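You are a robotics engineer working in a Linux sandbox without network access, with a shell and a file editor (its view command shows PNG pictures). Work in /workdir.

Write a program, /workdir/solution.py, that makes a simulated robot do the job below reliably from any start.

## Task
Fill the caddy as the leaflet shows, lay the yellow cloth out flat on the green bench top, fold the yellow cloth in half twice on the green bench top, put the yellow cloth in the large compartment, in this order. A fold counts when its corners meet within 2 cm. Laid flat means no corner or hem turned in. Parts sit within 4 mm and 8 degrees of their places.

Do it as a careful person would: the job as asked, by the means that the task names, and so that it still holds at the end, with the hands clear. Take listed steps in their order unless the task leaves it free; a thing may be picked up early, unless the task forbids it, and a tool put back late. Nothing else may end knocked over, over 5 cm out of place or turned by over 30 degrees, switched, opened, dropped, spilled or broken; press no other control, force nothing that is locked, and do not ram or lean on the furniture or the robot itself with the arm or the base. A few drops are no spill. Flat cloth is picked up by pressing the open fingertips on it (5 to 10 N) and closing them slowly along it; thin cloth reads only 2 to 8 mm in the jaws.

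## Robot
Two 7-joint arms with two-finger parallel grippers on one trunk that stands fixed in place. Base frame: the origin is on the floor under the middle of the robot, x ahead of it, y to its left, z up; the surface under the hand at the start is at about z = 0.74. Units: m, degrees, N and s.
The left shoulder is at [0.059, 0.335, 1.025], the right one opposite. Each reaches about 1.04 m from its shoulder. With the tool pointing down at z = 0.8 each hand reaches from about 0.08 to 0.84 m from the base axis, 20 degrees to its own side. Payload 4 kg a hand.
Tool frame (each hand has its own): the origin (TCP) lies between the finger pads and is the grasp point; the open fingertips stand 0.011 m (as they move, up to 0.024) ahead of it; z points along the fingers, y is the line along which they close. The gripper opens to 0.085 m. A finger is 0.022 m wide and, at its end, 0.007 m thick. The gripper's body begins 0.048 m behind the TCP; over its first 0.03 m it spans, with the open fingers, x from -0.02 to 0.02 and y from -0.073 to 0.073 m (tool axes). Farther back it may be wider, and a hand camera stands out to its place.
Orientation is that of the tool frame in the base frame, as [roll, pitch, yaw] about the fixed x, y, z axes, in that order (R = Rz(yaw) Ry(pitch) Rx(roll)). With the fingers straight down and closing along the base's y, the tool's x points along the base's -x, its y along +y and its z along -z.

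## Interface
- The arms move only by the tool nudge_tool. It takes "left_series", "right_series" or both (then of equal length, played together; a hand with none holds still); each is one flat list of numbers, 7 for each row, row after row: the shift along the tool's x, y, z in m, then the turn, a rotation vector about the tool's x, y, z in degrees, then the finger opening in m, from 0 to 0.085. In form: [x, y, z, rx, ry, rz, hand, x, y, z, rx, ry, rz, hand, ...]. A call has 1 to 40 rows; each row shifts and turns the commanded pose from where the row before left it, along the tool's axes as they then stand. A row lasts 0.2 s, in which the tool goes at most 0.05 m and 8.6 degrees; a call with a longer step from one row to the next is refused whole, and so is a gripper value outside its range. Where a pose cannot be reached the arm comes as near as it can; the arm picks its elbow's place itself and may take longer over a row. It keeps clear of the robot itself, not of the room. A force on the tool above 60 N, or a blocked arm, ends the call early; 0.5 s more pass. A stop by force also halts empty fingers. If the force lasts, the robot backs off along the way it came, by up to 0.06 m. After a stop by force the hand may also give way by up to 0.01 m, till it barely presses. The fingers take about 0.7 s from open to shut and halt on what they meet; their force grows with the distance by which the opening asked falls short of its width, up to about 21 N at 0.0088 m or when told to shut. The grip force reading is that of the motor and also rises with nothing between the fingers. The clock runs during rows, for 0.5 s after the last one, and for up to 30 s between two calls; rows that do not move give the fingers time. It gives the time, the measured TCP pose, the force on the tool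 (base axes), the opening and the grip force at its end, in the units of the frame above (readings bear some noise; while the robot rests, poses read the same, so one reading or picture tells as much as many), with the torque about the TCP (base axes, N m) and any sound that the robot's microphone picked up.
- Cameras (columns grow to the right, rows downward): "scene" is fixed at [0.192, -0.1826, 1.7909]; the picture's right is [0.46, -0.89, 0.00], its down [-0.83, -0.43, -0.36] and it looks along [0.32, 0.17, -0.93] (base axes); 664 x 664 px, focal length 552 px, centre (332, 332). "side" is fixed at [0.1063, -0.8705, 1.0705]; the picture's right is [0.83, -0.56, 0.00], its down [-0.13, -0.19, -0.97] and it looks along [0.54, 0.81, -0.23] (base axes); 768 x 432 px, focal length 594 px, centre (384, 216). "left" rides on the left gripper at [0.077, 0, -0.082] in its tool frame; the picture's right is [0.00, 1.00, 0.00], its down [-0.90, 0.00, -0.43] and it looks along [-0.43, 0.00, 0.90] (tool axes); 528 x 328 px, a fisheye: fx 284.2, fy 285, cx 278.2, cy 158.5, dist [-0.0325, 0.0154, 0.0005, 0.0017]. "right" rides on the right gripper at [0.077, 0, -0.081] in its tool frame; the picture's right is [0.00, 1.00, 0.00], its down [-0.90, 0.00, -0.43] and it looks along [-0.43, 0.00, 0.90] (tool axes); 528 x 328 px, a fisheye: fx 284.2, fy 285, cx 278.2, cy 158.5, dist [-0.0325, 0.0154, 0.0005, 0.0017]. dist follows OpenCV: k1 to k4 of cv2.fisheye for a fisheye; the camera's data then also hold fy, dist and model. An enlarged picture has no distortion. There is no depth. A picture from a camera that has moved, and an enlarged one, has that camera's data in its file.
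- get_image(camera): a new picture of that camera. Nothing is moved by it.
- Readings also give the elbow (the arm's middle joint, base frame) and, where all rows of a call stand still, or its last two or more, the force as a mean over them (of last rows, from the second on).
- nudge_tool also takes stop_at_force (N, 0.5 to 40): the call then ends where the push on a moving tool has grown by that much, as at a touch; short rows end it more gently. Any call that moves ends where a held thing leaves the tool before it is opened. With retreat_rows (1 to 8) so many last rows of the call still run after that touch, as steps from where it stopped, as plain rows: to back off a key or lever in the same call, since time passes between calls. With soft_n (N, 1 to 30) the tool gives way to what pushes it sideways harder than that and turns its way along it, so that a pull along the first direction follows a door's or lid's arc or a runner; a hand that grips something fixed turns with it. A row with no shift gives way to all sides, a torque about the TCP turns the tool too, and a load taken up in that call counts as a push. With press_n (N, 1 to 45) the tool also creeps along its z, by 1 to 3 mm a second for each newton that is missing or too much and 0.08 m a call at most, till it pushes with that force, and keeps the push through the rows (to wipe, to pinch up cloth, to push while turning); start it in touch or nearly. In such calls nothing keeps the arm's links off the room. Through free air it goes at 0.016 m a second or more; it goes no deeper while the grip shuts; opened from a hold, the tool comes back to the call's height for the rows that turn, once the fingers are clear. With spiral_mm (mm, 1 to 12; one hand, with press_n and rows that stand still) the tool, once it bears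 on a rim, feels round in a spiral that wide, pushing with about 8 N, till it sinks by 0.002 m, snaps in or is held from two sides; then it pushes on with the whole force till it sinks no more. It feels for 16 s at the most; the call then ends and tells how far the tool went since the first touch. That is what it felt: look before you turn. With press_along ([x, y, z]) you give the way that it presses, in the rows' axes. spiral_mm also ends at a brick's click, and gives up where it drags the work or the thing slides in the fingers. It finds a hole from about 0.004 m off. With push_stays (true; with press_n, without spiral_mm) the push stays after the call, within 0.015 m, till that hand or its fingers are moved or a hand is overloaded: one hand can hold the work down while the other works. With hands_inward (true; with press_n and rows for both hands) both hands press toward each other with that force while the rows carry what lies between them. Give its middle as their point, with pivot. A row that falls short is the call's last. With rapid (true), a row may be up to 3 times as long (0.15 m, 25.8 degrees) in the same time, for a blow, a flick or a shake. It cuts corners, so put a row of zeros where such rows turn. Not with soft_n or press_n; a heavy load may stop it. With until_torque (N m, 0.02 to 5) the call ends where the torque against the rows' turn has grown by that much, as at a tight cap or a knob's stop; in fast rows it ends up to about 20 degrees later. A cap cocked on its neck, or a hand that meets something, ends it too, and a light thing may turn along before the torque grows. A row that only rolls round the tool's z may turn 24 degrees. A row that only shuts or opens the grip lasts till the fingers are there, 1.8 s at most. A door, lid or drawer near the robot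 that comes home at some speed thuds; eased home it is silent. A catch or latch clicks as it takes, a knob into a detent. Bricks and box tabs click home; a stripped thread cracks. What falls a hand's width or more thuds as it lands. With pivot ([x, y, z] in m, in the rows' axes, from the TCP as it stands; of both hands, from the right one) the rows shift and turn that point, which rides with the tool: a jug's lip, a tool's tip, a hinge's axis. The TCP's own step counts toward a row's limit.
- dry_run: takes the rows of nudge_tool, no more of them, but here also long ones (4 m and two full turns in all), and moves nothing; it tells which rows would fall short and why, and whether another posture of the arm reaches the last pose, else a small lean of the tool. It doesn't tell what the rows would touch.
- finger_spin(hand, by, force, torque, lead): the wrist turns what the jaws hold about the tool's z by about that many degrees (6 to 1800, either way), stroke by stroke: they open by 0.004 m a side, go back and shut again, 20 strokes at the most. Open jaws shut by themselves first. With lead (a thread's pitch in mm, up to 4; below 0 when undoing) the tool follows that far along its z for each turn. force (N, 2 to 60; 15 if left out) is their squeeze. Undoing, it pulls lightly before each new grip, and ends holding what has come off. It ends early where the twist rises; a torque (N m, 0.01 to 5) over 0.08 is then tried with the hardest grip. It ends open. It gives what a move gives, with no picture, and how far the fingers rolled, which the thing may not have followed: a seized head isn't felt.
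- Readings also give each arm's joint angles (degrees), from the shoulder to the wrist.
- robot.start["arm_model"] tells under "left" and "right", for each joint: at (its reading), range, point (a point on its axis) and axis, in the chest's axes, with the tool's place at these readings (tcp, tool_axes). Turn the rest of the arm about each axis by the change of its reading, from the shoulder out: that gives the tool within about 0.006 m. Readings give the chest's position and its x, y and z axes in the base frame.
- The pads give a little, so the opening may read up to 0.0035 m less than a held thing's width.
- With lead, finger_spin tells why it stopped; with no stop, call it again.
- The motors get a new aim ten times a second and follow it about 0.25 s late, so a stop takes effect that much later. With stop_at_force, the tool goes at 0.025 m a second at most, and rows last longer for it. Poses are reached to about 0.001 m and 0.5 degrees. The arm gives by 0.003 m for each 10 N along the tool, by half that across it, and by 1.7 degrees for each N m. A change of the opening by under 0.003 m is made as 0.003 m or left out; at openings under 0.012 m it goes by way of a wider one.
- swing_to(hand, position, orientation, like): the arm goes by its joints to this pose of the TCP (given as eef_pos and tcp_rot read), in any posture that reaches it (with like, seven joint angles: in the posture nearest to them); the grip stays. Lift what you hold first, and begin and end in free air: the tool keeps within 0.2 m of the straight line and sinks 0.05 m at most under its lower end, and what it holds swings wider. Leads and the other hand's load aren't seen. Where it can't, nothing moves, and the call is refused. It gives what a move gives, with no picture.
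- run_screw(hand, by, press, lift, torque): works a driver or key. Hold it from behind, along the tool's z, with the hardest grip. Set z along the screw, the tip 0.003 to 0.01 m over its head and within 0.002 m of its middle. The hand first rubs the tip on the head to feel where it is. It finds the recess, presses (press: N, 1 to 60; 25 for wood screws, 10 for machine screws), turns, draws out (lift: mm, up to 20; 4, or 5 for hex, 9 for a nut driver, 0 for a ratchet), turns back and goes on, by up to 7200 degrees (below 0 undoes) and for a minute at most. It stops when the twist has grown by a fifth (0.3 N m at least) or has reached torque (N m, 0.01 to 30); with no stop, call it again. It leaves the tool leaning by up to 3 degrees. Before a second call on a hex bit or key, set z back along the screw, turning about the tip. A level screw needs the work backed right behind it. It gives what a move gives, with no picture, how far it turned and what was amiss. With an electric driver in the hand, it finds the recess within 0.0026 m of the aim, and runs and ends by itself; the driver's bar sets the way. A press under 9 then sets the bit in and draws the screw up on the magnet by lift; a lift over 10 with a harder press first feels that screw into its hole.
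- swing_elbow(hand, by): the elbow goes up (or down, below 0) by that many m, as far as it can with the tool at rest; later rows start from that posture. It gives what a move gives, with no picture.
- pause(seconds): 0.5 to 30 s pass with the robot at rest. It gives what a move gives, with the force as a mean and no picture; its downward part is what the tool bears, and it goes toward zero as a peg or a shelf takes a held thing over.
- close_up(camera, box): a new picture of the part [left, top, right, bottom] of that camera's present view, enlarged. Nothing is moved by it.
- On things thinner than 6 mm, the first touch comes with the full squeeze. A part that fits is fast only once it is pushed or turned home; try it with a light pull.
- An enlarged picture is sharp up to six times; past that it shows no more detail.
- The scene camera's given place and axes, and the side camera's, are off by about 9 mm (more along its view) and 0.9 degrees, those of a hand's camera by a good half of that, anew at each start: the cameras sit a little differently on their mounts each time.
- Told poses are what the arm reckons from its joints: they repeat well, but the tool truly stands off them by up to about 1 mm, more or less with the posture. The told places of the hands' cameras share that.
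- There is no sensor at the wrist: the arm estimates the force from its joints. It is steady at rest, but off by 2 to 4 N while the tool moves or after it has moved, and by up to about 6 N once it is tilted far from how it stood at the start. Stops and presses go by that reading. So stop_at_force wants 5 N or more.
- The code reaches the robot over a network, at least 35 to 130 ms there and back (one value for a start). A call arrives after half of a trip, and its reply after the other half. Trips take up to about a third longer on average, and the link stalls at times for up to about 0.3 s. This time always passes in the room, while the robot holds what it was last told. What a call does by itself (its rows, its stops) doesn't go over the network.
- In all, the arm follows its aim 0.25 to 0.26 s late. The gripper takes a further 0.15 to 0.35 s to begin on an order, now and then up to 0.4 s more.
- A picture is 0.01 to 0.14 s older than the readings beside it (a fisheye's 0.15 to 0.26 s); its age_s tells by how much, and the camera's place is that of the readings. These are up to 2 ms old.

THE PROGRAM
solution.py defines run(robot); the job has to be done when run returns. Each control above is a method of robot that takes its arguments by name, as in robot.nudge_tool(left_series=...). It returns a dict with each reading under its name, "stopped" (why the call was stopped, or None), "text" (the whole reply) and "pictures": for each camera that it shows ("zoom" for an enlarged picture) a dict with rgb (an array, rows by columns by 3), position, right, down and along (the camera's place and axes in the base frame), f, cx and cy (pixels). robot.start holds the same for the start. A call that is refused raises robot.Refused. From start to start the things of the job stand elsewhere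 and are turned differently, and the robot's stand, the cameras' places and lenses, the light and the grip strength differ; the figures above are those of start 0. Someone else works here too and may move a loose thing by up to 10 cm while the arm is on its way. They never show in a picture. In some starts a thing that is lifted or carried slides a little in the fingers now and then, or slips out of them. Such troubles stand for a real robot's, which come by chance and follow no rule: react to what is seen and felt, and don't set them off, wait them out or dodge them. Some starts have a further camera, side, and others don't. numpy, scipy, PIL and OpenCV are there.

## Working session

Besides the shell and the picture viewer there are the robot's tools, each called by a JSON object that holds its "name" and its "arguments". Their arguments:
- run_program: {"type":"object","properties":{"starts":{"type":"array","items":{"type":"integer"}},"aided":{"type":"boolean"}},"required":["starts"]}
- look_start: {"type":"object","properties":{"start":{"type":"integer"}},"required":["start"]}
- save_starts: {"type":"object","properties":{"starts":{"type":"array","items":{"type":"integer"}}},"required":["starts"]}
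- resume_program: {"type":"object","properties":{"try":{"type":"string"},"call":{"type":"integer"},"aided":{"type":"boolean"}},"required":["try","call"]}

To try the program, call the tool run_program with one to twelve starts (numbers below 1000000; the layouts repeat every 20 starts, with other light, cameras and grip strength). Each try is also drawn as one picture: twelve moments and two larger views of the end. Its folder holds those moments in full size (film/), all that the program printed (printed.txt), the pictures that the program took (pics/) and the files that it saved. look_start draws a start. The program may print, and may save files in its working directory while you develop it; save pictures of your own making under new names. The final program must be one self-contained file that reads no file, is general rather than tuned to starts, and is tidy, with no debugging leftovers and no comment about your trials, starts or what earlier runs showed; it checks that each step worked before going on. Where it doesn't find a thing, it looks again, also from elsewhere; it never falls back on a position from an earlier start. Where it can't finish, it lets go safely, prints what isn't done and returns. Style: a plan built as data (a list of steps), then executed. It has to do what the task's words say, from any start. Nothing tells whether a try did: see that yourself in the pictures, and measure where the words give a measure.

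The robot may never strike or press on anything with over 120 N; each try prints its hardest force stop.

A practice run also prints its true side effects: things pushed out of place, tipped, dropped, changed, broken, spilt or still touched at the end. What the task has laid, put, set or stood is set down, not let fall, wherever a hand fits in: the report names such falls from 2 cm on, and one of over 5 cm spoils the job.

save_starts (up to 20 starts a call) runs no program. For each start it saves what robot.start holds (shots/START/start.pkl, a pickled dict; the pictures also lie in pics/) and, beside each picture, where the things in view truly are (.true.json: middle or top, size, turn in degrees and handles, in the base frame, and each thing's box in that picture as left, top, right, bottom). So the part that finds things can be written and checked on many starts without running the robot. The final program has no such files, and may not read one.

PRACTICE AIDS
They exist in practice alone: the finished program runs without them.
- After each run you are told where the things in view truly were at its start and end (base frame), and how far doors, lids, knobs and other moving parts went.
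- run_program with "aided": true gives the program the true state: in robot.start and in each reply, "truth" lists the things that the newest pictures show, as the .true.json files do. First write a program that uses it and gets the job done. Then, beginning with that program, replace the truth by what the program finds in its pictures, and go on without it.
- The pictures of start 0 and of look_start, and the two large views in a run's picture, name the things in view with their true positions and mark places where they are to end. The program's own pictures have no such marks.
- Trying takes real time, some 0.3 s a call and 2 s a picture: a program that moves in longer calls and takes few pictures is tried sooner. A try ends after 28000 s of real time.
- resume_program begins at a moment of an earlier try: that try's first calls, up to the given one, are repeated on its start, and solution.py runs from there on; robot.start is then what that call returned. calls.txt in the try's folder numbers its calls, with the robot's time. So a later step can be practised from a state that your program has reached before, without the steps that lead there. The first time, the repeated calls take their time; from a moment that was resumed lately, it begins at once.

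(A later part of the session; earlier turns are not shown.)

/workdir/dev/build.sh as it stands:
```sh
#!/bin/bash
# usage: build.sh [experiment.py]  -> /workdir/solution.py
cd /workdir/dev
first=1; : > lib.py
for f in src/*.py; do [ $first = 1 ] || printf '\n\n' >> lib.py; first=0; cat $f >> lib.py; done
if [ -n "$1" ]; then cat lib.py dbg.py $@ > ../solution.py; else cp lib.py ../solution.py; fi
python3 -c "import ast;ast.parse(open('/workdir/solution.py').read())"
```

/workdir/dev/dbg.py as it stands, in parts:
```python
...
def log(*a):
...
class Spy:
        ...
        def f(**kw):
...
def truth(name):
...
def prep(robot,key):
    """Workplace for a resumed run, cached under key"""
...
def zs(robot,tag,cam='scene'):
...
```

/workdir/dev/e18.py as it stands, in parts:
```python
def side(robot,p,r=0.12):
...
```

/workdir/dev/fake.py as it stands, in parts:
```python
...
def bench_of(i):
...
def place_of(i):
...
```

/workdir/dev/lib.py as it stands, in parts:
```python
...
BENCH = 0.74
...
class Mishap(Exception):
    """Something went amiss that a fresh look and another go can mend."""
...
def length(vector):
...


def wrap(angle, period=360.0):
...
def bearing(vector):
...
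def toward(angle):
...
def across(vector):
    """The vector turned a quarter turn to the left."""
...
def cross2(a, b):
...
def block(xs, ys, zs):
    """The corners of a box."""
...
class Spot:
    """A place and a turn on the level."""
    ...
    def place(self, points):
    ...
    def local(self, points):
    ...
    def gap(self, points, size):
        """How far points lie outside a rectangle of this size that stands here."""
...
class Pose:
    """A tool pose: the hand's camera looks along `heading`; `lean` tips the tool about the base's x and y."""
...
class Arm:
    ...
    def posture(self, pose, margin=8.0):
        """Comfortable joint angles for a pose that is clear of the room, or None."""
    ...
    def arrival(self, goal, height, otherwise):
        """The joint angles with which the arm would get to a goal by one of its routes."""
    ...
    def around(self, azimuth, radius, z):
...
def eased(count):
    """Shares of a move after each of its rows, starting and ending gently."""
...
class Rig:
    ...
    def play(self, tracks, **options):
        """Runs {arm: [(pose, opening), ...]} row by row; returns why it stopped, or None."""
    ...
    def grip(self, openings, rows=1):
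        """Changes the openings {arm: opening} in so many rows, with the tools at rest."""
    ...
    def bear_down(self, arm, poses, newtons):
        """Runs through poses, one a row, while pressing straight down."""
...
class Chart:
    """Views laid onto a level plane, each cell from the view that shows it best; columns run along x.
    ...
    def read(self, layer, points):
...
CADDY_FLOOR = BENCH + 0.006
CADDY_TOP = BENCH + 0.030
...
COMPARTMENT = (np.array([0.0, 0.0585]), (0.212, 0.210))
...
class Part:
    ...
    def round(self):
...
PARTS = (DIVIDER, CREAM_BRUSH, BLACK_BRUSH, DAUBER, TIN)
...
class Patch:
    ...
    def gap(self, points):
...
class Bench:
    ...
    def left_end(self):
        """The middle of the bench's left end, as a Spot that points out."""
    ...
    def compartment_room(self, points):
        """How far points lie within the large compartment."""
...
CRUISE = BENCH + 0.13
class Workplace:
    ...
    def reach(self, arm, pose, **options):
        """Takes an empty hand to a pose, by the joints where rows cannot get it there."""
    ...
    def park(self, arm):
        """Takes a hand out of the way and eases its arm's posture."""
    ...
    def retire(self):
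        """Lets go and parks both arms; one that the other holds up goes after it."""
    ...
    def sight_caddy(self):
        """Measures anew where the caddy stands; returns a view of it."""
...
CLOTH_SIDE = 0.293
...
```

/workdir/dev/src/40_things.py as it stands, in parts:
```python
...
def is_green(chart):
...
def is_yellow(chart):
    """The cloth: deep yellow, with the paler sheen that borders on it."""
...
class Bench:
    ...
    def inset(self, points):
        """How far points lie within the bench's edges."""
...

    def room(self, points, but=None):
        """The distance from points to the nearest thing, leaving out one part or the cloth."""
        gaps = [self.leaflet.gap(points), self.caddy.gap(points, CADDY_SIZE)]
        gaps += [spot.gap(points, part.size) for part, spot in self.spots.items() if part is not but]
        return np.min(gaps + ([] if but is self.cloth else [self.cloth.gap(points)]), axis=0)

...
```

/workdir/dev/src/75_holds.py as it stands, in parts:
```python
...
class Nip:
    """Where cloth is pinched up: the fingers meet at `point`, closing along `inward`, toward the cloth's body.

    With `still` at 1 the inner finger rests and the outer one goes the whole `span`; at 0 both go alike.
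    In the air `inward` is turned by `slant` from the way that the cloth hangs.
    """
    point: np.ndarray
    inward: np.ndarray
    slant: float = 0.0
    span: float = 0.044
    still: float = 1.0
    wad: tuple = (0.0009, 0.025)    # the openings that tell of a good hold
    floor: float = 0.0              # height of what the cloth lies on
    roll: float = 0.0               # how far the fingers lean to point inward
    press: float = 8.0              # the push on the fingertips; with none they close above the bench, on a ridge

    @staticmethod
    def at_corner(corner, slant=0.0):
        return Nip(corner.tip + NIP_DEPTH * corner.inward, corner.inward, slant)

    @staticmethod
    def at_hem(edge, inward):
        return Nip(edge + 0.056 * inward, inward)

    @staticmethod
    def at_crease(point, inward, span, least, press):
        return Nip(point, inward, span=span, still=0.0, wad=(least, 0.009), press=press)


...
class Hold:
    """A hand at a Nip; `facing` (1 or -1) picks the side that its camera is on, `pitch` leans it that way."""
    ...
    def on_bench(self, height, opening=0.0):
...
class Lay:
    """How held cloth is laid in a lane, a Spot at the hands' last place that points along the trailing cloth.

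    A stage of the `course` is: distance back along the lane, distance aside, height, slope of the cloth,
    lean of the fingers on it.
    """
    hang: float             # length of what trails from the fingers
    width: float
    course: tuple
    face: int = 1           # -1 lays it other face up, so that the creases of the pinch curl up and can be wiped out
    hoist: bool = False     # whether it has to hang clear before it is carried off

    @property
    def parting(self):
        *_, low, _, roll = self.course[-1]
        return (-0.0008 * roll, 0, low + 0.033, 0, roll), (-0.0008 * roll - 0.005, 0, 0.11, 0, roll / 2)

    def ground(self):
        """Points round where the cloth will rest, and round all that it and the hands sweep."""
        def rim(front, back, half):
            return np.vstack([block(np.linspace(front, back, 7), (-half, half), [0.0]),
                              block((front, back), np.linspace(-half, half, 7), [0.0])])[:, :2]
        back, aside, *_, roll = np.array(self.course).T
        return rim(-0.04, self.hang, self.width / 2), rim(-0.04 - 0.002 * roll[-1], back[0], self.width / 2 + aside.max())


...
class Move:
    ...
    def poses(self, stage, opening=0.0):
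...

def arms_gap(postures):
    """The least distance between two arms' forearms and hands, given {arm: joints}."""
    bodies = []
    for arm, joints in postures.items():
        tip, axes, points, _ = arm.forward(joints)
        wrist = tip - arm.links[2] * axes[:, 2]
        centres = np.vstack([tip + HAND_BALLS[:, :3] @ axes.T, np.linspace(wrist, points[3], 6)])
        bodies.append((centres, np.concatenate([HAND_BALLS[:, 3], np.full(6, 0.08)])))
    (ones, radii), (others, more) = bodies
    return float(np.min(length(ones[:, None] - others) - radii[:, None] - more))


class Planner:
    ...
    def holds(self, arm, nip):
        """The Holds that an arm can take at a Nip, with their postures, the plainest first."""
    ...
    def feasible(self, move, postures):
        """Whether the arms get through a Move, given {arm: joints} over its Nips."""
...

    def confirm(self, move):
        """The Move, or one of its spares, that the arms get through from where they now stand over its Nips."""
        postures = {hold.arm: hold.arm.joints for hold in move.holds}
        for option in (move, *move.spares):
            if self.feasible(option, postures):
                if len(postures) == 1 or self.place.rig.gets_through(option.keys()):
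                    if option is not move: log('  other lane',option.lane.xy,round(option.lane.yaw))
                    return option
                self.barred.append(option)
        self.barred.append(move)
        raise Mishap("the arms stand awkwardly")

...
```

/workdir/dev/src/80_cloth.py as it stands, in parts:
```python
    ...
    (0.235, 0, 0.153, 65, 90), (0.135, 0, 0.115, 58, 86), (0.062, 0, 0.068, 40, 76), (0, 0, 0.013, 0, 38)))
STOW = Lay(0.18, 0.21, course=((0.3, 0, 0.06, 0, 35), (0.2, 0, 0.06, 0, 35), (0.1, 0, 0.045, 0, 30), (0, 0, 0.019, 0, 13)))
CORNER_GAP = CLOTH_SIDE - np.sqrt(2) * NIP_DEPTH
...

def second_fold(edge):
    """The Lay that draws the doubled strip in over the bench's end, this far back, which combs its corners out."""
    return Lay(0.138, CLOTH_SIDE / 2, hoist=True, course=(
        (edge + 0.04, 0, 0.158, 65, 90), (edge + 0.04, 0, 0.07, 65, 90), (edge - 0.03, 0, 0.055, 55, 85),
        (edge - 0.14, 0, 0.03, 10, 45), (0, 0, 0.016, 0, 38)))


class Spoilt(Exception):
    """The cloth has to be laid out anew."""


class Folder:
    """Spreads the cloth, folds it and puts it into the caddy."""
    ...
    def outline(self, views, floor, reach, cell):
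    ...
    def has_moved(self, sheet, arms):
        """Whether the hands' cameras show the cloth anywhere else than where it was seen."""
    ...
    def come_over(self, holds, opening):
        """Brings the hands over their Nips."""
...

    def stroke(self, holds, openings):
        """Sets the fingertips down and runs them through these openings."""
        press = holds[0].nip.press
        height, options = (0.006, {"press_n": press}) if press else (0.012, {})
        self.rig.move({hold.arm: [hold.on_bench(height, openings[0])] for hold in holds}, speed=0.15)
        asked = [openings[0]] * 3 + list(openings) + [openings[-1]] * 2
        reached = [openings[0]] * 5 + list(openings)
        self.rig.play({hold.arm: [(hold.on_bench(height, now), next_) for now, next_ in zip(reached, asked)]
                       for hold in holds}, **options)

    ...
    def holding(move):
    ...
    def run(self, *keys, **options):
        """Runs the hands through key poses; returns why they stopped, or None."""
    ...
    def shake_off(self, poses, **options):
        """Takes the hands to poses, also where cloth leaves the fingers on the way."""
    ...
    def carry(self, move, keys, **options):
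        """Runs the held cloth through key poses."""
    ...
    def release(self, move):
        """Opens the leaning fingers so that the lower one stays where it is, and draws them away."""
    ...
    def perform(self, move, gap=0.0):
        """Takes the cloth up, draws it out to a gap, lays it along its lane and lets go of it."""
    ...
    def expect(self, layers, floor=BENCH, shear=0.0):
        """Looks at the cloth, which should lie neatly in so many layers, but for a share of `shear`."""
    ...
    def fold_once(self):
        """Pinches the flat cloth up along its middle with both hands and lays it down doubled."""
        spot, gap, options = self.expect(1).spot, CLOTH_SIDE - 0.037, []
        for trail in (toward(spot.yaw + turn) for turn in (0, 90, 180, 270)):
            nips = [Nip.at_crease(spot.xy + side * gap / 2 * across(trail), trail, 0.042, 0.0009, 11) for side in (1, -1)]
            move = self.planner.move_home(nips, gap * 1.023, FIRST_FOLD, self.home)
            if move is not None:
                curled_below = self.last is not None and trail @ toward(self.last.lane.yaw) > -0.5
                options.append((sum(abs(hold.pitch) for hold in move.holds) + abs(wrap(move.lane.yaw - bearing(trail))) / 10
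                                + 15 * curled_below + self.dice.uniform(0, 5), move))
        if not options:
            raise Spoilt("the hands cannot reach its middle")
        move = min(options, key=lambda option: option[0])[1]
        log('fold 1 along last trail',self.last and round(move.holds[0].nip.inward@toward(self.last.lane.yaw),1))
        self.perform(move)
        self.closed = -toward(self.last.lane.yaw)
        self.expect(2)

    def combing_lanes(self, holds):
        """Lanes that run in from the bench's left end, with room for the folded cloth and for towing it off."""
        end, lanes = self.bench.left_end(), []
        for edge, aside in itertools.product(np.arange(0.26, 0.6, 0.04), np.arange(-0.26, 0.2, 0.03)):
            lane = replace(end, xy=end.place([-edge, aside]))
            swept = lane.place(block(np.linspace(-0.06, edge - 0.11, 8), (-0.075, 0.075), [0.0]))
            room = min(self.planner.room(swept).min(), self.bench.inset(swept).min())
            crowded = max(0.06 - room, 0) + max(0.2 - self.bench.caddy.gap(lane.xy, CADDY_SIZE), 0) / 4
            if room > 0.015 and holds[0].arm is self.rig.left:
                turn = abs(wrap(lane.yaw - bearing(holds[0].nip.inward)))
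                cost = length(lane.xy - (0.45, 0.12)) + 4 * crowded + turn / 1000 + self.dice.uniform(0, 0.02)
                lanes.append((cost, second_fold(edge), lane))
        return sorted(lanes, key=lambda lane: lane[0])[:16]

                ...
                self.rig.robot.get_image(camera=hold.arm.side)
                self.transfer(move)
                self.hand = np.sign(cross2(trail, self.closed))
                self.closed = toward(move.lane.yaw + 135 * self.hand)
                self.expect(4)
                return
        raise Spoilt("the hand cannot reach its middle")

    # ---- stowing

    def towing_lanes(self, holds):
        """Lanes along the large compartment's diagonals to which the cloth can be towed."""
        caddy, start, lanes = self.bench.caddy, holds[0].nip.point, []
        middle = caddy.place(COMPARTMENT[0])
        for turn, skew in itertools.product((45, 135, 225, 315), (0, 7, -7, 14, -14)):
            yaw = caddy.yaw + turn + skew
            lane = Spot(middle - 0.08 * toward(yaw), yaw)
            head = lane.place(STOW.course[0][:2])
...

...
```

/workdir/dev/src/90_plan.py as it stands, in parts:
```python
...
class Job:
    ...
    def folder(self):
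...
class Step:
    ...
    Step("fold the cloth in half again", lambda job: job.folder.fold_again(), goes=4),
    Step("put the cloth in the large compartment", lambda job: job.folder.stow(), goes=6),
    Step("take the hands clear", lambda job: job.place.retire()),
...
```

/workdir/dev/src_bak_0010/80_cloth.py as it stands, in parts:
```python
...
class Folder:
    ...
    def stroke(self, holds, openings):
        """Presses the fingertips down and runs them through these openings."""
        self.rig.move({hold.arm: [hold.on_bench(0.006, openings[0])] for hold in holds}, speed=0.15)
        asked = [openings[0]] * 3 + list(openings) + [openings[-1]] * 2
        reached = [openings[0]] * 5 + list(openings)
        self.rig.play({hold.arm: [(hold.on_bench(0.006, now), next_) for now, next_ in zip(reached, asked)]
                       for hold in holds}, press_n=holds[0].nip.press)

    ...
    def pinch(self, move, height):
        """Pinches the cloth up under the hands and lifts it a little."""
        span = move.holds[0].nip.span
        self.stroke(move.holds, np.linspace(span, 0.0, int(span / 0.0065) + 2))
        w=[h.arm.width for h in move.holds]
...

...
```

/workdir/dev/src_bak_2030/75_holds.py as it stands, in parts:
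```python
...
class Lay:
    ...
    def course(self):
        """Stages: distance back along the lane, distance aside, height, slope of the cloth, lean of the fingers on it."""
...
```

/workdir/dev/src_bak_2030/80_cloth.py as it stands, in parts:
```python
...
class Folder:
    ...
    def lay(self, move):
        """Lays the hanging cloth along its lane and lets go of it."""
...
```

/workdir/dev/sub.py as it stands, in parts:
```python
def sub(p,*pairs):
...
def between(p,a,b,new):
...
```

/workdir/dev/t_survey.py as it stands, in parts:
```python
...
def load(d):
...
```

```bash
cd /workdir; cat runs/139_start46/log.txt | head -40; python3 - <<'E'
import json
t=json.load(open('/workdir/shots/0/pics/000_scene.true.json')) if __import__('os').path.exists('/workdir/shots/0/pics/000_scene.true.json') else None
print(json.dumps(t)[:3500])
E
ls shots/0 shots/0/pics; cat dev/summ.py
```

```text
[491] {'lean': 45, 'over': 0.024, 'depth': 0.02, 'z': 0.012}
[496] SEE 0 cover 0.51 size [300. 150.] lacks [144, 144, 144, 42]  | open 0.5 top 0.751 d 3 292 10 295 294 293
[496] start z [ 7  5  1 11] d [3, 292, 10, 295, 294, 293] 
[511]    slid; tip z 1.8 [-2.62 -3.11  6.89] None err [ 0.0001 -0.0015]
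[512] slid z [-10 -12   1  11] d [3, 286, 10, 288, 287, 287] moved [[-403, 13], [-404, 15], [-410, 11], [-411, 11]]
[512]   local [[-18.0, -71.0], [-17.0, -69.0], [269.0, -71.0], [269.0, -68.0]]
[522] under [-0.94 -0.9   0.27]
[525] up [-0.84 -0.7  -0.78]
[525] scooped z [ 2  1  1 11] d [2, 292, 10, 293, 293, 292] moved [[-6, 5], [-6, 5], [0, 0], [0, 0]]
[529] grip 0.0023 [-0.49 -2.18  0.91]
[529] gripped z [ 7 -3  1 10] d [11, 291, 10, 296, 295, 292] moved [[-5, 2], [-2, 1], [-3, 0], [-2, 0]]
[532] arc 90 w 2.3 z [141 119   1  10] d [46, 224, 10, 209, 214, 220] moved [[132, 1], [104, 33], [-1, 0], [-1, 0]]
[536] arc 160 w 2.3 z [43 44  1 11] d [10, 45, 11, 32, 42, 36] moved [[158, -6], [172, -38], [0, 0], [0, 1]]
[538] down z [16 22  1  6] d [14, 23, 5, 11, 16, 19] moved [[8, 2], [6, 3], [0, 0], [0, -2]]
[542] released z [11 17  1  5] d [13, 17, 4, 9, 12, 13] moved [[4, 0], [5, -2], [2, 0], [1, 0]]
[542]   local [[273.0, -67.0], [262.0, -67.0], [267.0, -71.0], [267.0, -69.0]]
[551] SEE 1 cover 0.26 size [152. 152.] lacks [205, 152, 148, 145]  | open 0.27 top 0.757 d 13 17 4 9 12 13
{"time_s": 0.0, "things": [{"name": "wooden caddy", "centre": [0.602, -0.34, 0.755], "size": [0.228, 0.344, 0.03], "yaw": 97.0, "tilt": 0, "foot_top_z": [0.74, 0.77], "box": [420, 281, 579, 487]}, {"name": "divider", "centre": [0.385, 0.171, 0.758], "size": [0.214, 0.008, 0.036], "yaw": -89.0, "tilt": 0, "foot_top_z": [0.74, 0.776], "box": [167, 332, 267, 386]}, {"name": "cream shoe brush", "centre": [0.63, -0.097, 0.759], "size": [0.12, 0.035, 0.038], "yaw": 122.0, "tilt": 0, "foot_top_z": [0.74, 0.778], "box": [364, 300, 425, 326]}, {"name": "black shoe brush", "centre": [0.472, 0.231, 0.759], "size": [0.12, 0.035, 0.038], "yaw": -76.0, "tilt": 0, "foot_top_z": [0.74, 0.778], "box": [184, 294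, 245, 326]}, {"name": "round dauber", "centre": [0.569, 0.365, 0.758], "size": [0.036, 0.036, 0.036], "yaw": 64.0, "tilt": 0, "foot_top_z": [0.74, 0.776], "box": [173, 234, 193, 256]}, {"name": "red wax tin", "centre": [0.533, 0.113, 0.752], "size": [0.036, 0.036, 0.024], "yaw": -120.0, "tilt": 0, "foot_top_z": [0.74, 0.764], "box": [270, 300, 289, 320]}, {"name": "yellow cloth", "centre": [0.663, 0.229, 0.763], "corners": [[0.609, 0.324, 0.744], [0.612, 0.16, 0.741], [0.694, 0.163, 0.766], [0.711, 0.326, 0.744]], "top_z": 0.804, "own_corners": [[0.652, 0.242, 0.741], [0.665, 0.139, 0.741], [0.658, 0.328, 0.757], [0.635, 0.34, 0.741]], "lies_open": 0.21, "box": [217, 204, 299, 272]}, {"name": "green bench top", "top": [0.68, -0.1, 0.74], "size": [1.28, 0.68], "yaw": -90.0}, {"name": "large compartment", "top": [0.544, -0.348, 0.746], "size": [0.212, 0.21], "yaw": 97.0}]}
shots/0:
pics
start.pkl

shots/0/pics:
000_left.json
000_left.png
000_left.true.json
000_right.json
000_right.png
000_right.true.json
000_scene.json
000_scene.png
000_scene.true.json
000_side.json
000_side.png
000_side.true.json
"""summ.py pattern : one compact block per run"""
import sys,glob,re
for d in sorted(sum([glob.glob('/workdir/runs/'+a) for a in sys.argv[1].split(',')],[])):
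    out=[]; t=0
    try: L=open(d+'/log.txt').read().splitlines()
    except Exception as e: print(d,e); continue
    for l in L:
        m=re.match(r'\[(\d+)\] +(.*)',l)
        if not m: out.append('\n   !'+l[-150:]) if 'Error' in l else None; continue
        t,x=int(m[1]),m[2]
        if x.startswith('STEP'):
            k={'lay the':'\n  LAY','fold the cloth in half again':'\n  F2','fold the':'\n  F1','put the cloth':'\n  STOW'}
            n=next((v for a,v in k.items() if x[5:].startswith(a)),None)
            if n: out.append(f'{n}@{x.split()[-1]}/{t}s')
        elif x.startswith('SEE '):
            m=re.match(r'SEE (\d+) cover (\S+) size \[ *(\d+)\. +(\d+)\. *\] lacks \[(\d+).*open (\S+) top (\S+) d (.*)',x)
            if not m: out.append(x[:60]); continue
            c=float(m[2]); D=list(map(int,m[8].split())); top=0 if m[7]=='None' else round((float(m[7])-.74)*1000)
            cur=[o for o in out if o.startswith('\n  ')][-1][3:5]
            if cur=='LA': out.append(f'[{m[1]}: {c}'+(f' lack{m[5]} min{min(D[:4])}/{min(D[4:])} h{top}' if c>0.9 else '')+']')
            elif cur=='F1': out.append(f'[{m[1]}: {m[3]}x{m[4]} gaps{sorted(D)[:2]} h{top}]')
            else: out.append(f'[{m[1]}: {m[3]}x{m[4]} max{max(D)} {D} h{top}]')
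        elif x.startswith('lifted'): out.append('w'+'/'.join(str(round(float(v)*1000,1)) for v in re.findall(r'[\d.e-]+',x.split('] [')[-1])))
        elif x.startswith('ridge'): out.append('r%.1f'%(1000*float(x.split()[1])))
        elif x.startswith('other lane'): out.append('otherlane')
        elif x.startswith('fold'): out.append('trail'+x.split()[-1])
        elif re.match('toss|pair|wipe|fetch',x): out.append(x.split()[0]+('-hem' if 'hem' in x else ''))
        elif x.startswith('move') and x.endswith('face 1') and [o for o in out if o.startswith('\n  ')][-1][3:5]=='LA': out.append('same')
        elif x.startswith('SEATED'): pass
        elif re.match('MISHAP|SPOILT|TROUBLE|STOPPED|LOST|DONE|unreach|!|REC|FINAL',x): out.append('<'+x[:int(sys.argv[2]) if len(sys.argv)>2 else 70]+'>')
    print('==',d.split('/')[-1],f'{t}s',' '.join(out))
```

```bash
cd /workdir/dev; ./build.sh; cat > t_end.py <<'E'
from fake import *
import json
for i in range(20):
    b=bench_of(i); T=[t for f in glob.glob(f'/workdir/shots/{i}/pics/*.true.json') for t in json.load(open(f))['things'] if 'bench' in t['name']][0]
    top=Spot(np.array(T['top'][:2]),T['yaw']); e=b.left_end()
    pts=e.place([[0,-0.3],[0,0],[0,0.3]])
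    loc=top.local(pts)
    front=e.place([0,-0.35]) if e.place([0,-0.35])[0]<e.place([0,0.35])[0] else e.place([0,0.35])
    # leaflet extents
    g=b.leaflet.chart.points[b.leaflet.gaps+1<0]
    print(i,'size',b.size.round(3),T['size'],'yaw',round(e.yaw,1),T['yaw'],'end err mm',((np.abs(loc[:,0])-0.65)*1000).round(1),'front-left',front.round(2),'leaflet x',g[:,0].min().round(2),g[:,0].max().round(2),'y',g[:,1].min().round(2),g[:,1].max().round(2),'caddy',b.caddy.xy.round(2),round(b.caddy.yaw))
E
python3 t_end.py
```

```text
Traceback (most recent call last):
  File "/workdir/dev/t_end.py", line 11, in <module>
    print(i,'size',b.size.round(3),T['size'],'yaw',round(e.yaw,1),T['yaw'],'end err mm',((np.abs(loc[:,0])-0.65)*1000).round(1),'front-left',front.round(2),'leaflet x',g[:,0].min().round(2),g[:,0].max().round(2),'y',g[:,1].min().round(2),g[:,1].max().round(2),'caddy',b.caddy.xy.round(2),round(b.caddy.yaw))
                   ^^^^^^^^^^^^
AttributeError: 'tuple' object has no attribute 'round'. Did you mean: 'count'?
```

```bash
cd /workdir/dev; rm cache/b[0-9]*.pkl; sed -i 's/b.size.round(3)/np.round(b.size,3)/' t_end.py; time python3 t_end.py
```

```text
0 size [1.296 0.699] [1.28, 0.68] yaw 90.0 -90.0 end err mm [-4. -4. -4.] front-left [0.33 0.55] leaflet x 0.81 1.01 y -0.32 0.11 caddy [ 0.6  -0.34] 97
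1 size [1.296 0.705] [1.28, 0.68] yaw 90.0 -90.0 end err mm [-5. -5. -5.] front-left [0.28 0.64] leaflet x 0.72 0.97 y -0.18 0.3 caddy [ 0.55 -0.22] 343
2 size [1.299 0.705] [1.28, 0.68] yaw 90.0 -90.0 end err mm [-2. -2. -2.] front-left [0.18 0.65] leaflet x 0.65 0.86 y -0.26 0.22 caddy [ 0.43 -0.24] 64
3 size [1.299 0.705] [1.28, 0.68] yaw 90.0 -90.0 end err mm [-2. -2. -2.] front-left [0.28 0.65] leaflet x 0.73 0.96 y -0.32 0.14 caddy [ 0.52 -0.3 ] 158
4 size [1.302 0.707] [1.28, 0.68] yaw 90.2 -90.0 end err mm [ 1.7  0.8 -0.1] front-left [0.28 0.65] leaflet x 0.75 0.96 y -0.25 0.22 caddy [ 0.53 -0.28] 252
5 size [1.299 0.705] [1.28, 0.68] yaw 90.0 -90.0 end err mm [-2. -2. -2.] front-left [0.17 0.5 ] leaflet x 0.65 0.86 y -0.47 -0.0 caddy [ 0.42 -0.52] 214
6 size [1.299 0.705] [1.28, 0.68] yaw 90.0 -90.0 end err mm [-1. -1. -1.] front-left [0.33 0.55] leaflet x 0.78 1.02 y -0.35 0.07 caddy [ 0.64 -0.39] 356
7 size [1.293 0.705] [1.28, 0.68] yaw 90.0 -90.0 end err mm [-4. -4. -4.] front-left [0.33 0.7 ] leaflet x 0.82 1.02 y -0.27 0.19 caddy [ 0.63 -0.15] 9
8 size [1.299 0.705] [1.28, 0.68] yaw 90.0 -90.0 end err mm [-2. -2. -2.] front-left [0.18 0.65] leaflet x 0.66 0.86 y -0.24 0.24 caddy [ 0.45 -0.22] 326
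9 size [1.302 0.702] [1.28, 0.68] yaw 90.0 -90.0 end err mm [1. 1. 1.] front-left [0.28 0.65] leaflet x 0.76 0.96 y -0.16 0.3 caddy [ 0.53 -0.23] 147
10 size [1.299 0.705] [1.28, 0.68] yaw 90.0 -90.0 end err mm [2. 2. 2.] front-left [0.33 0.7 ] leaflet x 0.73 1.02 y -0.18 0.29 caddy [ 0.67 -0.36] 106
11 size [1.299 0.705] [1.28, 0.68] yaw 90.0 -90.0 end err mm [-1. -1. -1.] front-left [0.17 0.55] leaflet x 0.6 0.86 y -0.32 0.16 caddy [ 0.47 -0.53] 65
12 size [1.296 0.702] [1.28, 0.68] yaw 90.0 -90.0 end err mm [-4. -4. -4.] front-left [0.38 0.7 ] leaflet x 0.84 1.07 y -0.08 0.35 caddy [ 0.67 -0.27] 169
13 size [1.296 0.705] [1.28, 0.68] yaw 90.0 -90.0 end err mm [-3. -3. -3.] front-left [0.28 0.6 ] leaflet x 0.74 0.96 y -0.25 0.22 caddy [ 0.59 -0.26] 353
14 size [1.299 0.702] [1.28, 0.68] yaw 90.0 -90.0 end err mm [1. 1. 1.] front-left [0.33 0.65] leaflet x 0.81 1.02 y -0.15 0.31 caddy [ 0.56 -0.27] 242
15 size [1.299 0.702] [1.28, 0.68] yaw 90.0 -90.0 end err mm [-1. -1. -1.] front-left [0.38 0.55] leaflet x 0.79 1.07 y -0.31 0.16 caddy [ 0.63 -0.44] 275
16 size [1.299 0.705] [1.28, 0.68] yaw 90.0 -90.0 end err mm [-2. -2. -2.] front-left [0.28 0.65] leaflet x 0.75 0.97 y -0.21 0.25 caddy [ 0.56 -0.25] 15
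17 size [1.305 0.702] [1.28, 0.68] yaw 90.0 -90.0 end err mm [1. 1. 1.] front-left [0.28 0.65] leaflet x 0.72 0.96 y -0.14 0.32 caddy [ 0.47 -0.3 ] 200
18 size [1.296 0.705] [1.28, 0.68] yaw 90.0 -90.0 end err mm [-1. -1. -1.] front-left [0.23 0.55] leaflet x 0.72 0.92 y -0.32 0.11 caddy [ 0.48 -0.41] 122
19 size [1.296 0.702] [1.28, 0.68] yaw 90.0 -90.0 end err mm [-3. -3. -3.] front-left [0.28 0.6 ] leaflet x 0.76 0.96 y -0.22 0.25 caddy [ 0.54 -0.39] 327
real	2m9.879s
user	2m8.868s
sys	0m4.846s
```

```bash
cd /workdir/dev; cp -r src src_bak_0120; cat sub.py; python3 - <<'E'
from sub import *
# ---- bench
sub('src/40_things.py',('''    def room(self, points, but=None):
        """The distance from points''','''    def sight_end(self, views, near):
        """Measures anew where the bench's left end lies, if the views show it near a point."""
        end = self.left_end()
        end = replace(end, xy=end.place([0.0, end.local(near)[1]]))
        chart = Chart(views, BENCH, end.xy, 0.13, 0.001)
        lines = end.place(block(np.arange(-0.0145, 0.015, 0.001), np.arange(-0.11, 0.11, 0.002), [0.0])).reshape(30, -1, 3)
        green, seen, cloth = (chart.read(mask, lines) for mask in (is_green(chart), chart.seen, is_yellow(chart)))
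        clean = (green[0] > 0.5) & (green[-1] < 0.5) & (seen.min(0) > 0.5) & (cloth.max(0) < 0.5)
        if clean.sum() > 5:
            shift = 0.001 * np.median(green.sum(0)[clean]) - 0.015
            self.top = replace(self.top, xy=self.top.xy + shift * toward(end.yaw))
            log('  end shift',round(shift*1000,1),int(clean.sum()),'err',(t:=truth('bench')) and round(1000*(self.left_end().xy[1]-t['top'][1]-0.65),1))

    def room(self, points, but=None):
        """The distance from points'''))
# ---- holds
sub('src/75_holds.py',
('''    press: float = 8.0              # the push on the fingertips; with none they close above the bench, on a ridge''',
 '''    press: float = 8.0              # the push on the fingertips'''),
('''    def at_crease(point, inward, span, least, press):
        return Nip(point, inward, span=span, still=0.0, wad=(least, 0.009), press=press)''',
 '''    def at_crease(point, inward):
        return Nip(point, inward, span=0.042, still=0.0, wad=(0.0009, 0.009), press=11)'''),
('''def arms_gap(postures):''','''class Slide(Move):
    """A Move in which the open fingertips press on folded cloth and slide it, all of a piece, into its lane."""

    def over_nips(self, height, opening=0.0, share=0.0):
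        hold, yaw = self.holds[0], bearing(self.holds[0].nip.inward)
        nip = replace(hold.nip, point=hold.nip.point + share * (self.lane.xy - hold.nip.point),
                      inward=toward(yaw + share * wrap(self.lane.yaw - yaw)))
        return {hold.arm: replace(hold, nip=nip).on_bench(height, nip.span)}

    def keys(self):
        return [self.over_nips(height, share=share) for share, height in ((0, 0), (0.5, 0), (1, 0), (1, 0.06))]


class Flip(Move):
    """A Move that scoops cloth up where it juts over the bench's end, with a finger under it, and turns it over."""

    def scoop(self, beyond, height, opening):
        """Poses with the lower fingertip at a height, this far beyond the place where it bites."""
        back, aside, _, sag, roll = self.lay.course[0]
        ahead, rise = np.abs(toward(roll)) * opening / 2
        return self.poses((back + beyond - ahead, aside, height + rise, sag, roll), opening)

    def over_nips(self, height, opening=0.0):
        return self.scoop(0.04, height - 0.03, self.holds[0].nip.span)

    def approach(self):
        return [self.over_nips(0.0), self.scoop(0.0, -0.03, self.holds[0].nip.span)]


def arms_gap(postures):'''),
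('''    def confirm(self, move):''','''    def flip(self, lay, lane):
        """The plainest Flip of the left hand in a lane, or None."""
        arm, nip = self.place.rig.left, Nip(lane.place(lay.course[0][:2]), -toward(lane.yaw), span=0.06, wad=(0.0016, 0.006))
        for pitch, facing in itertools.product(self.PITCHES, (1, -1)):
            move = Flip((Hold(arm, nip, facing, pitch),), 0.0, lay, lane)
            start = move.over_nips(0.07)[arm]
            joints = arm.posture(move.over_nips(0.0)[arm])
            if joints is not None and self.feasible(move, {arm: arm.arrival(start, CRUISE, joints)}):
                return move
        return None

    def confirm(self, move):'''))
# ---- cloth
between('src/80_cloth.py','def second_fold(edge):','class Spoilt','')
sub('src/80_cloth.py',
('''STOW = Lay(''','''OVERHANG, BITE = 0.025, 0.019
FLAP = CLOTH_SIDE / 2 - BITE
SECOND_FOLD = Lay(FLAP - 0.003, CLOTH_SIDE / 2, face=-1, course=(
    (2 * FLAP - 0.003, 0, 0.012, 0, -45),
    *((FLAP * (1 + toward(angle)[0]) - 0.003, 0, 0.004 + FLAP * toward(angle)[1], 0, max(-45, min(angle - 90, 48)))
      for angle in range(20, 161, 20)),
    (0, 0, 0.016, 0, 48)))
SLIDE = Lay(0.0, 0.0, course=())
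STOW = Lay('''),
('''        press = holds[0].nip.press
        height, options = (0.006, {"press_n": press}) if press else (0.012, {})
        self.rig.move({hold.arm: [hold.on_bench(height, openings[0])] for hold in holds}, speed=0.15)''',
'''        self.rig.move({hold.arm: [hold.on_bench(0.006, openings[0])] for hold in holds}, speed=0.15)'''),
('''        self.rig.play({hold.arm: [(hold.on_bench(height, now), next_) for now, next_ in zip(reached, asked)]
                       for hold in holds}, **options)''','''        self.rig.play({hold.arm: [(hold.on_bench(0.006, now), next_) for now, next_ in zip(reached, asked)]
                       for hold in holds}, press_n=holds[0].nip.press)'''),
('''Nip.at_crease(spot.xy + side * gap / 2 * across(trail), trail, 0.042, 0.0009, 11)''','''Nip.at_crease(spot.xy + side * gap / 2 * across(trail), trail)'''))
between('src/80_cloth.py','    def combing_lanes(self, holds):','    # ---- stowing','''    def plan_slide(self, start, goal, size):
        """A Slide of the folded cloth from one Spot to another that keeps clear of things, or None."""
        rim = block(*(np.linspace(-0.5, 0.5, 5) * side for side in size), [0.0])
        for share in np.linspace(0.15, 1, 7):
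            passing = Spot(start.xy + share * (goal.xy - start.xy), start.yaw + share * wrap(goal.yaw - start.yaw))
            if self.planner.room(passing.place(rim)).min() < 0.0:
                return None
        for turn in (0, 90):
            nip = Nip(start.xy, toward(start.yaw + turn), span=0.084, still=0.0, press=6)
            move = self.planner.move((nip,), 0.0, lambda _: [(0.0, SLIDE, replace(goal, yaw=goal.yaw + turn))], Slide)
            if move is not None:
                return move
        return None

    def slide(self, move):
        """Presses the open fingertips on the folded cloth and slides it along."""
        arm, nip = move.holds[0].arm, move.holds[0].nip
        turn = wrap(move.lane.yaw - bearing(nip.inward))
        log('slide',arm.side,move.holds[0].facing,move.holds[0].pitch,nip.point,move.lane.xy,round(turn))
        self.come_over(move.holds, nip.span)
        self.planner.confirm(move)
        self.run(move.over_nips(0.008), speed=0.1, still=1)
        count = min(int(max(length(move.lane.xy - nip.point) / 0.022, abs(turn) / 5)) + 3, 32)
        shares = [0.0] * 6 + [*eased(count), 1.0, 1.0]
        self.rig.bear_down(arm, [move.over_nips(0.008, share=share)[arm] for share in shares], nip.press)
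        self.where = Spot(move.lane.xy, self.where.yaw + turn)
        self.closed = toward(bearing(self.closed) + turn)
        self.shake_off(move.over_nips(0.06, share=1.0))

    def plan_flip(self, strip):
        """The Flip for the doubled cloth at a Spot that points out over the bench's end, or None if it lies amiss."""
        end = self.bench.left_end()
        overhang = end.local(strip.place([CLOTH_SIDE / 2, 0.0]))[0]
        if -0.0025 < overhang - OVERHANG < 0.005 and abs(wrap(strip.yaw - end.yaw)) < 5:
            return self.planner.flip(SECOND_FOLD, replace(strip, xy=strip.place([-SECOND_FOLD.hang, 0.0])))
        return None

    def slide_to_end(self, strip):
        """Slides the doubled cloth to where its end juts a little over the bench's left end."""
        end = self.bench.left_end()
        goals = [replace(end, xy=end.place([OVERHANG + 0.001 - CLOTH_SIDE / 2, aside])) for aside in np.arange(-0.3, 0.3, 0.02)]
        goals = [goal for goal in goals if self.bench.inset(goal.xy) > CLOTH_SIDE / 4 + 0.015]
        for goal in sorted(goals, key=lambda goal: abs(goal.xy[0] - 0.43) + self.dice.uniform(0, 0.02))[:8]:
            move = self.plan_flip(goal) and self.plan_slide(strip, goal, (CLOTH_SIDE, CLOTH_SIDE / 2))
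            if move is not None:
                return self.slide(move)
        raise Spoilt("no hand can slide it to the bench's end")

    def turn_over(self, move):
        """Takes hold of the jutting end, with one finger under both layers, and lays it on the other end."""
        arm, span, height = move.holds[0].arm, move.holds[0].nip.span, move.lay.course[0][2]
        log('flip',move.holds[0].facing,move.holds[0].pitch,move.lane.xy,round(move.lane.yaw))
        self.come_over(move, span)
        self.planner.confirm(move)
        if not self.run(*move.approach(), speed=0.1, still=1) and not self.run(move.scoop(0.0, height, span), speed=0.06, still=2):
            log('  under',arm.force)
            openings = [span, span, *np.linspace(span, 0.0, 9), 0.0, 0.0, 0.0, 0.0]
            self.rig.play({arm: [(move.scoop(0.0, height, now)[arm], next_) for now, next_ in zip(openings, openings[2:])]})
        log('  lifted',[], [arm.width])
        if not self.holding(move):
            self.rig.grip({arm: 0.02}, 2)
            self.shake_off(move.over_nips(0.07), speed=0.1)
            raise Mishap("the fingers did not get hold of it")
        self.carry(move, [move.poses(stage) for stage in move.lay.course[1:]], speed=0.09, still=2)
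        log('  laid',arm.width,arm.force)
        self.release(move)

    def fold_again(self):
        """Folds the doubled cloth from one end; a pinch from above would get the upper layer only."""
        whole = self.expect(2).size[0]
        for _ in range(4):
            sheet = self.expect(2)
            self.bench.sight_end(self.views, sheet.spot.xy)
            yaw = self.bench.left_end().yaw + wrap(sheet.spot.yaw - self.bench.left_end().yaw, 180)
            strip = Spot(sheet.spot.xy + (whole - sheet.size[0]) / 2 * toward(yaw), yaw)
            log('  overhang',round(1000*self.bench.left_end().local(strip.place([CLOTH_SIDE / 2, 0.0]))[0],1),round(yaw,1),'true centre',(t:=truth('cloth')) and (1000*strip.local(t['own_corners'])).round().tolist())
            move = self.plan_flip(strip)
            if move is not None:
                self.turn_over(move)
                self.hand = np.sign(cross2(self.closed, toward(yaw)))
                self.closed = toward(yaw - 45 * self.hand)
                self.expect(4)
                return
            self.slide_to_end(strip)
        raise Spoilt("it does not come to lie at the bench's end")

''')
E
grep -n "come_over" src/80_cloth.py
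```

```text
def sub(p,*pairs):
    s=open(p).read()
    for a,b in pairs:
        assert a in s,(p,a)
        s=s.replace(a,b)
    open(p,'w').write(s)
def between(p,a,b,new):
    s=open(p).read(); i=s.index(a); j=s.index(b,i+1) if b else len(s)
    open(p,'w').write(s[:i]+new+s[j:])
103:    def come_over(self, holds, opening):
205:        self.come_over(move.holds, move.holds[0].nip.span)
297:                self.come_over(holds, 0.0)
381:        self.come_over(move.holds, nip.span)
414:        self.come_over(move, span)
```

```bash
cd /workdir/dev; python3 - <<'E'
from sub import *
between('src/80_cloth.py','    def come_over(self, holds, opening):','    def stroke(','''    def come_over(self, poses, opening):
        """Brings hands to their poses over the cloth, and makes sure that it is still there."""
        for arm in set(self.place.arms) - set(poses):
            self.place.park(arm)
        sheet, self.sheet = self.sheet, None
        for arm in sorted(poses, key=lambda arm: length(arm.aim.pos[:2] - self.where.xy)):
            self.place.reach(arm, poses[arm], opening=opening, speed=0.24, still=2)
        if self.layers and self.has_moved(sheet, poses):
            raise Mishap("it is not where it was")

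''')
sub('src/80_cloth.py',
('''        self.come_over(move.holds, move.holds[0].nip.span)''','''        span = move.holds[0].nip.span
        self.come_over(move.over_nips(0.06, span), span)'''),
('''self.come_over(holds, 0.0)''','''self.come_over({hold.arm: hold.on_bench(0.06) for hold in holds}, 0.0)'''),
('''self.come_over(move.holds, nip.span)''','''self.come_over(move.over_nips(0.06), nip.span)'''),
('''self.come_over(move, span)''','''self.come_over(move.over_nips(0.07), span)'''),
('''SECOND_FOLD = Lay(FLAP - 0.003, CLOTH_SIDE / 2, face=-1, course=(''','''SECOND_FOLD = Lay(FLAP - 0.003, CLOTH_SIDE / 2, face=-1, lift=0.022, course=('''))
sub('src/75_holds.py',
('''    hoist: bool = False     # whether it has to hang clear before it is carried off
''','''    hoist: bool = False     # whether it has to hang clear before it is carried off
    lift: float = 0.033     # how far the fingers rise as they are drawn off it
'''),('low + 0.033','low + self.lift'))
between('src/80_cloth.py','    def towing_lanes(self, holds):',None,'''    def towing_lanes(self, start):
        """Lanes along the large compartment's diagonals to which the cloth can be towed from a point: (cost, Lay, lane)."""
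        caddy, lanes = self.bench.caddy, []
        middle = caddy.place(COMPARTMENT[0])
        for turn, skew in itertools.product((45, 135, 225, 315), (0, 7, -7, 14, -14)):
            yaw = caddy.yaw + turn + skew
            lane = Spot(middle - 0.08 * toward(yaw), yaw)
            head = lane.place(STOW.course[0][:2])
            path = np.vstack([np.linspace(start, head, 10), np.linspace(head, middle, 5)])
            room = min(self.bench.leaflet.gap(path).min() - 0.04, self.bench.inset(path).min())
            bend = abs(wrap(bearing(start - head) - yaw))
            if room > 0.02 and bend < 100:
                lanes.append((bend / 200 + abs(skew) / 80 + 6 * max(0.1 - room, 0), STOW, lane))
        return lanes

    def plan_tow(self, tip, inward):
        """The Tow that takes the folded cloth by its closed corner into the large compartment, or None."""
        nip = Nip(tip + 0.03 * inward, inward, slant=9 * self.hand, span=0.041, wad=(0.0025, 0.012), press=9)
        return self.planner.move((nip,), 0.0, lambda _: self.towing_lanes(nip.point), Tow)

    def quarter(self):
        """The twice folded cloth's Spot, which points from its closed corner to its open one, and the former's tip."""
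        sheet = self.expect(4)
        inward = min((toward(sheet.spot.yaw + turn) for turn in (45, 135, 225, 315)), key=lambda way: way @ self.closed)
        tip = sheet.spot.place(np.sign(sheet.spot.local(sheet.spot.xy - inward)) * sheet.size / 2)
        self.closed = -inward
        return Spot(sheet.spot.xy, bearing(inward)), tip + inward * np.min((sheet.line - tip) @ inward)

    def slide_to_caddy(self):
        """Slides the folded cloth to a clear place near the caddy and turns it with its closed corner ahead."""
        start, _ = self.quarter()
        grid = block(np.arange(0.25, 0.75, 0.025), np.arange(-0.35, 0.45, 0.025), [0.0])[:, :2]
        room = np.minimum(self.planner.room(grid), self.bench.inset(grid) + 0.02)
        berths = []
        for point, clear in zip(grid[room > 0.13], room[room > 0.13]):
            for cost, _, lane in sorted(self.towing_lanes(point), key=lambda lane: lane[0])[:1]:
                way = point - lane.place(STOW.course[0][:2])
                berths.append((cost + abs(length(way) - 0.17) + 3 * max(0.16 - clear, 0), Spot(point, bearing(way))))
        for _, berth in sorted(berths, key=lambda berth: berth[0])[:60:3]:
            if self.plan_tow(berth.place([-CLOTH_SIDE / np.sqrt(8), 0.0]), toward(berth.yaw)) is not None:
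                move = self.plan_slide(replace(start, yaw=start.yaw + 45), replace(berth, yaw=berth.yaw + 45), (CLOTH_SIDE / 2,) * 2)
                if move is not None:
                    return self.slide(move)
        raise Spoilt("no hand can slide it toward the caddy")

    def stow(self):
        """Takes the folded cloth by its closed corner and tows it over the wall into the large compartment."""
        self.place.sight_caddy()
        self.sheet = None
        spot, tip = self.quarter()
        move = self.plan_tow(tip, toward(spot.yaw))
        if move is None:
            self.slide_to_caddy()
            raise Mishap("it lay out of reach")
        self.perform(move)
        self.expect(4, CADDY_FLOOR, 0.04)
        if self.bench.compartment_room(self.outline(self.views, CADDY_TOP, 0.2, 0.002).line).min() < -0.004:
            raise Spoilt("it does not lie within the compartment")
''')
sub('src/90_plan.py',('''    Step("put the cloth in the large''','''    Step("slide the cloth toward the caddy", lambda job: job.folder.slide_to_caddy(), goes=4),
    Step("put the cloth in the large'''))
sub('summ.py',("""'put the cloth':'\\n  STOW'}""","""'put the cloth':'\\n  STOW','slide the':'\\n  SLIDE'}"""),
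("""        elif x.startswith('other lane')""","""        elif x.startswith('overhang'): out.append('ov'+x.split()[1])
        elif x.startswith('end shift'): out.append('e'+x.split()[-1])
        elif x.startswith('slide'): out.append('slide'+x.split()[-1])
        elif x.startswith('other lane')"""))
E
./build.sh; cat > t_flip.py <<'E'
from fake import *
import sys
lib.log=lambda *a: None
for i in map(int,sys.argv[1:]):
    p=place_of(i); p.bench.seated=list(PARTS); F=Folder(p); t=time.time()
    for a in p.arms:
        home=Pose(a.around(a.sign*47,0.40,1.02),a.sign*110); a.aim=a.pose=home; a.joints=a.posture(home)
    got=[]
    F.slide=lambda m: got.append(m)
    try: F.slide_to_end(Spot(F.home,90.0+20))
    except Spoilt as e: print(i,e); continue
    m=got[-1]; g=Spot(m.lane.xy,p.bench.left_end().yaw); f=F.plan_flip(g)
    out=f'{i} goal {m.lane.xy.round(2)} slide f{m.holds[0].facing} p{m.holds[0].pitch} flip f{f.holds[0].facing} p{f.holds[0].pitch} t{time.time()-t:.1f}'
    for hand in (1,-1):
        t=time.time(); F.hand=hand; q=Spot(g.place([-0.073,0]),g.yaw-45*hand+180)
        F.quarter=lambda:(q,None)
        try:
            F.slide_to_caddy(); m=got[-1]
            turn=wrap(m.lane.yaw-bearing(m.holds[0].nip.inward)); b=Spot(m.lane.xy,q.yaw+turn); w=F.plan_tow(b.place([-0.1036,0]),toward(b.yaw))
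            out+=f' | berth {m.lane.xy.round(2)} turn {turn:.0f} p{m.holds[0].pitch} tow {w.holds[0].arm.side[0]} p{w.holds[0].pitch} bend {wrap(w.lane.yaw-b.yaw):.0f} rel {wrap(w.lane.yaw-p.bench.caddy.yaw):.0f} t{time.time()-t:.1f}'
        except Spoilt as e: out+=' | '+str(e)
    print(out,flush=True)
E
(python3 t_flip.py 0 1 2 3 4 5 6 7 8 9 > /tmp/a.txt 2>&1 &  python3 t_flip.py 10 11 12 13 14 15 16 17 18 19 > /tmp/b.txt 2>&1; wait); cat /tmp/a.txt /tmp/b.txt
```

```text
0 goal [0.44 0.43] slide f1 p0 flip f-1 p0 t0.3 | berth [0.65 0.  ] turn -133 p0 tow r p0 bend -26 rel -31 t0.8 | berth [0.65 0.  ] turn 137 p0 tow r p0 bend -26 rel -31 t0.9
1 goal [0.43 0.52] slide f1 p0 flip f-1 p0 t0.3 | berth [0.43 0.18] turn -123 p0 tow r p0 bend 16 rel 135 t0.7 | berth [0.43 0.18] turn 147 p0 tow r p0 bend 16 rel 135 t0.7
2 goal [0.43 0.53] slide f1 p0 flip f-1 p0 t0.3 | berth [0.33 0.15] turn -144 p0 tow r p0 bend 21 rel 38 t0.9 | berth [0.33 0.15] turn 126 p0 tow r p0 bend 21 rel 38 t0.9
3 goal [0.43 0.53] slide f1 p0 flip f-1 p0 t0.3 | berth [0.4  0.03] turn -132 p0 tow r p0 bend 13 rel -52 t0.8 | berth [0.4  0.03] turn 138 p0 tow r p0 bend 13 rel -52 t0.8
4 goal [0.43 0.53] slide f1 p0 flip f-1 p0 t0.3 | berth [0.43 0.05] turn -114 p0 tow r p0 bend 5 rel -135 t0.8 | berth [0.43 0.05] turn 156 p0 tow r p0 bend 5 rel -135 t0.8
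5 goal [0.42 0.38] slide f1 p0 flip f-1 p0 t0.4 | berth [ 0.5  -0.17] turn -138 p0 tow r p0 bend -8 rel -135 t1.1 | berth [ 0.5  -0.17] turn 132 p0 tow r p0 bend -8 rel -135 t1.2
6 goal [0.44 0.43] slide f1 p0 flip f-1 p0 t0.4 | berth [ 0.45 -0.1 ] turn -98 p0 tow r p0 bend 4 rel 135 t0.9 | berth [ 0.45 -0.1 ] turn 172 p0 tow r p0 bend 4 rel 135 t0.9
7 goal [0.44 0.58] slide f1 p0 flip f-1 p10 t0.2 | berth [0.48 0.2 ] turn -145 p0 tow r p0 bend 50 rel 121 t0.7 | berth [0.48 0.2 ] turn 125 p0 tow r p0 bend 50 rel 121 t0.9
8 goal [0.43 0.53] slide f1 p0 flip f-1 p0 t0.3 | berth [0.4  0.23] turn -122 p0 tow r p0 bend -2 rel 135 t0.8 | berth [0.4  0.23] turn 148 p0 tow r p0 bend -2 rel 135 t0.8
9 goal [0.42 0.53] slide f1 p0 flip f-1 p0 t0.3 | berth [0.43 0.1 ] turn -127 p0 tow r p0 bend 4 rel -45 t0.7 | berth [0.43 0.1 ] turn 143 p0 tow r p0 bend 4 rel -45 t0.9
10 goal [0.44 0.58] slide f1 p0 flip f-1 p10 t0.2 | berth [ 0.45 -0.07] turn -140 p0 tow r p0 bend 52 rel 31 t0.8 | berth [ 0.45 -0.07] turn 130 p0 tow r p0 bend 52 rel 31 t0.9
11 goal [0.42 0.43] slide f1 p0 flip f-1 p0 t0.3 | berth [ 0.3  -0.12] turn -122 p0 tow r p0 bend 7 rel 45 t1.0 | berth [ 0.3  -0.12] turn 148 p0 tow r p0 bend 7 rel 45 t1.2
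12 goal [0.47 0.58] slide f1 p0 flip f-1 p10 t0.2 | berth [0.5  0.03] turn -124 p0 tow r p0 bend 16 rel -52 t0.8 | berth [0.5  0.03] turn 146 p0 tow r p0 bend 16 rel -52 t0.8
13 goal [0.43 0.48] slide f1 p0 flip f-1 p0 t0.3 | berth [0.4  0.05] turn -101 p0 tow r p0 bend 4 rel 135 t0.8 | berth [0.4  0.05] turn 169 p0 tow r p0 bend 4 rel 135 t1.2
14 goal [0.44 0.53] slide f1 p0 flip f-1 p0 t0.3 | berth [0.5  0.08] turn -118 p0 tow r p0 bend -0 rel -135 t0.9 | berth [0.5  0.08] turn 152 p0 tow r p0 bend -0 rel -135 t0.8
15 goal [0.47 0.43] slide f1 p0 flip f-1 p0 t0.3 | berth [ 0.55 -0.12] turn -144 p0 tow r p20 bend 45 rel -149 t3.0 | berth [ 0.53 -0.12] turn 135 p0 tow r p10 bend 36 rel -149 t1.1
16 goal [0.43 0.53] slide f1 p0 flip f-1 p0 t0.3 | berth [0.6 0.2] turn -131 p0 tow r p0 bend -20 rel 59 t0.8 | berth [0.6 0.2] turn 139 p0 tow r p0 bend -20 rel 59 t0.8
17 goal [0.43 0.53] slide f1 p0 flip f-1 p0 t0.3 | berth [0.6  0.03] turn -139 p0 tow r p0 bend -15 rel -128 t0.8 | berth [0.6  0.03] turn 131 p0 tow r p0 bend -15 rel -128 t0.8
18 goal [0.44 0.43] slide f1 p0 flip f-1 p0 t0.3 | berth [ 0.53 -0.05] turn -151 p0 tow r p0 bend 3 rel -45 t1.0 | berth [ 0.53 -0.05] turn 119 p0 tow r p0 bend 3 rel -45 t0.9
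19 goal [0.43 0.48] slide f1 p0 flip f-1 p0 t0.3 | berth [0.5  0.05] turn -125 p0 tow r p0 bend 2 rel 135 t0.8 | berth [0.5  0.05] turn 145 p0 tow r p0 bend 2 rel 135 t0.8
```

```bash
cd /workdir/dev; cat > e44.py <<'E'
@exp
def run(robot):
    place=prep(robot,'46'); F=Folder(place)
    F.where=Spot(np.array([0.44,0.017]),90.0); F.layers=2; F.closed=np.array([1.0,0])
    log('STEP fold the cloth in half again',0); F.fold_again()
    log('STEP slide the',0); F.slide_to_caddy()
    log('STEP put the cloth',0); F.stow(); place.retire(); zs(robot,'FINAL')
E
./build.sh e44.py
```

```text
(no output)
```

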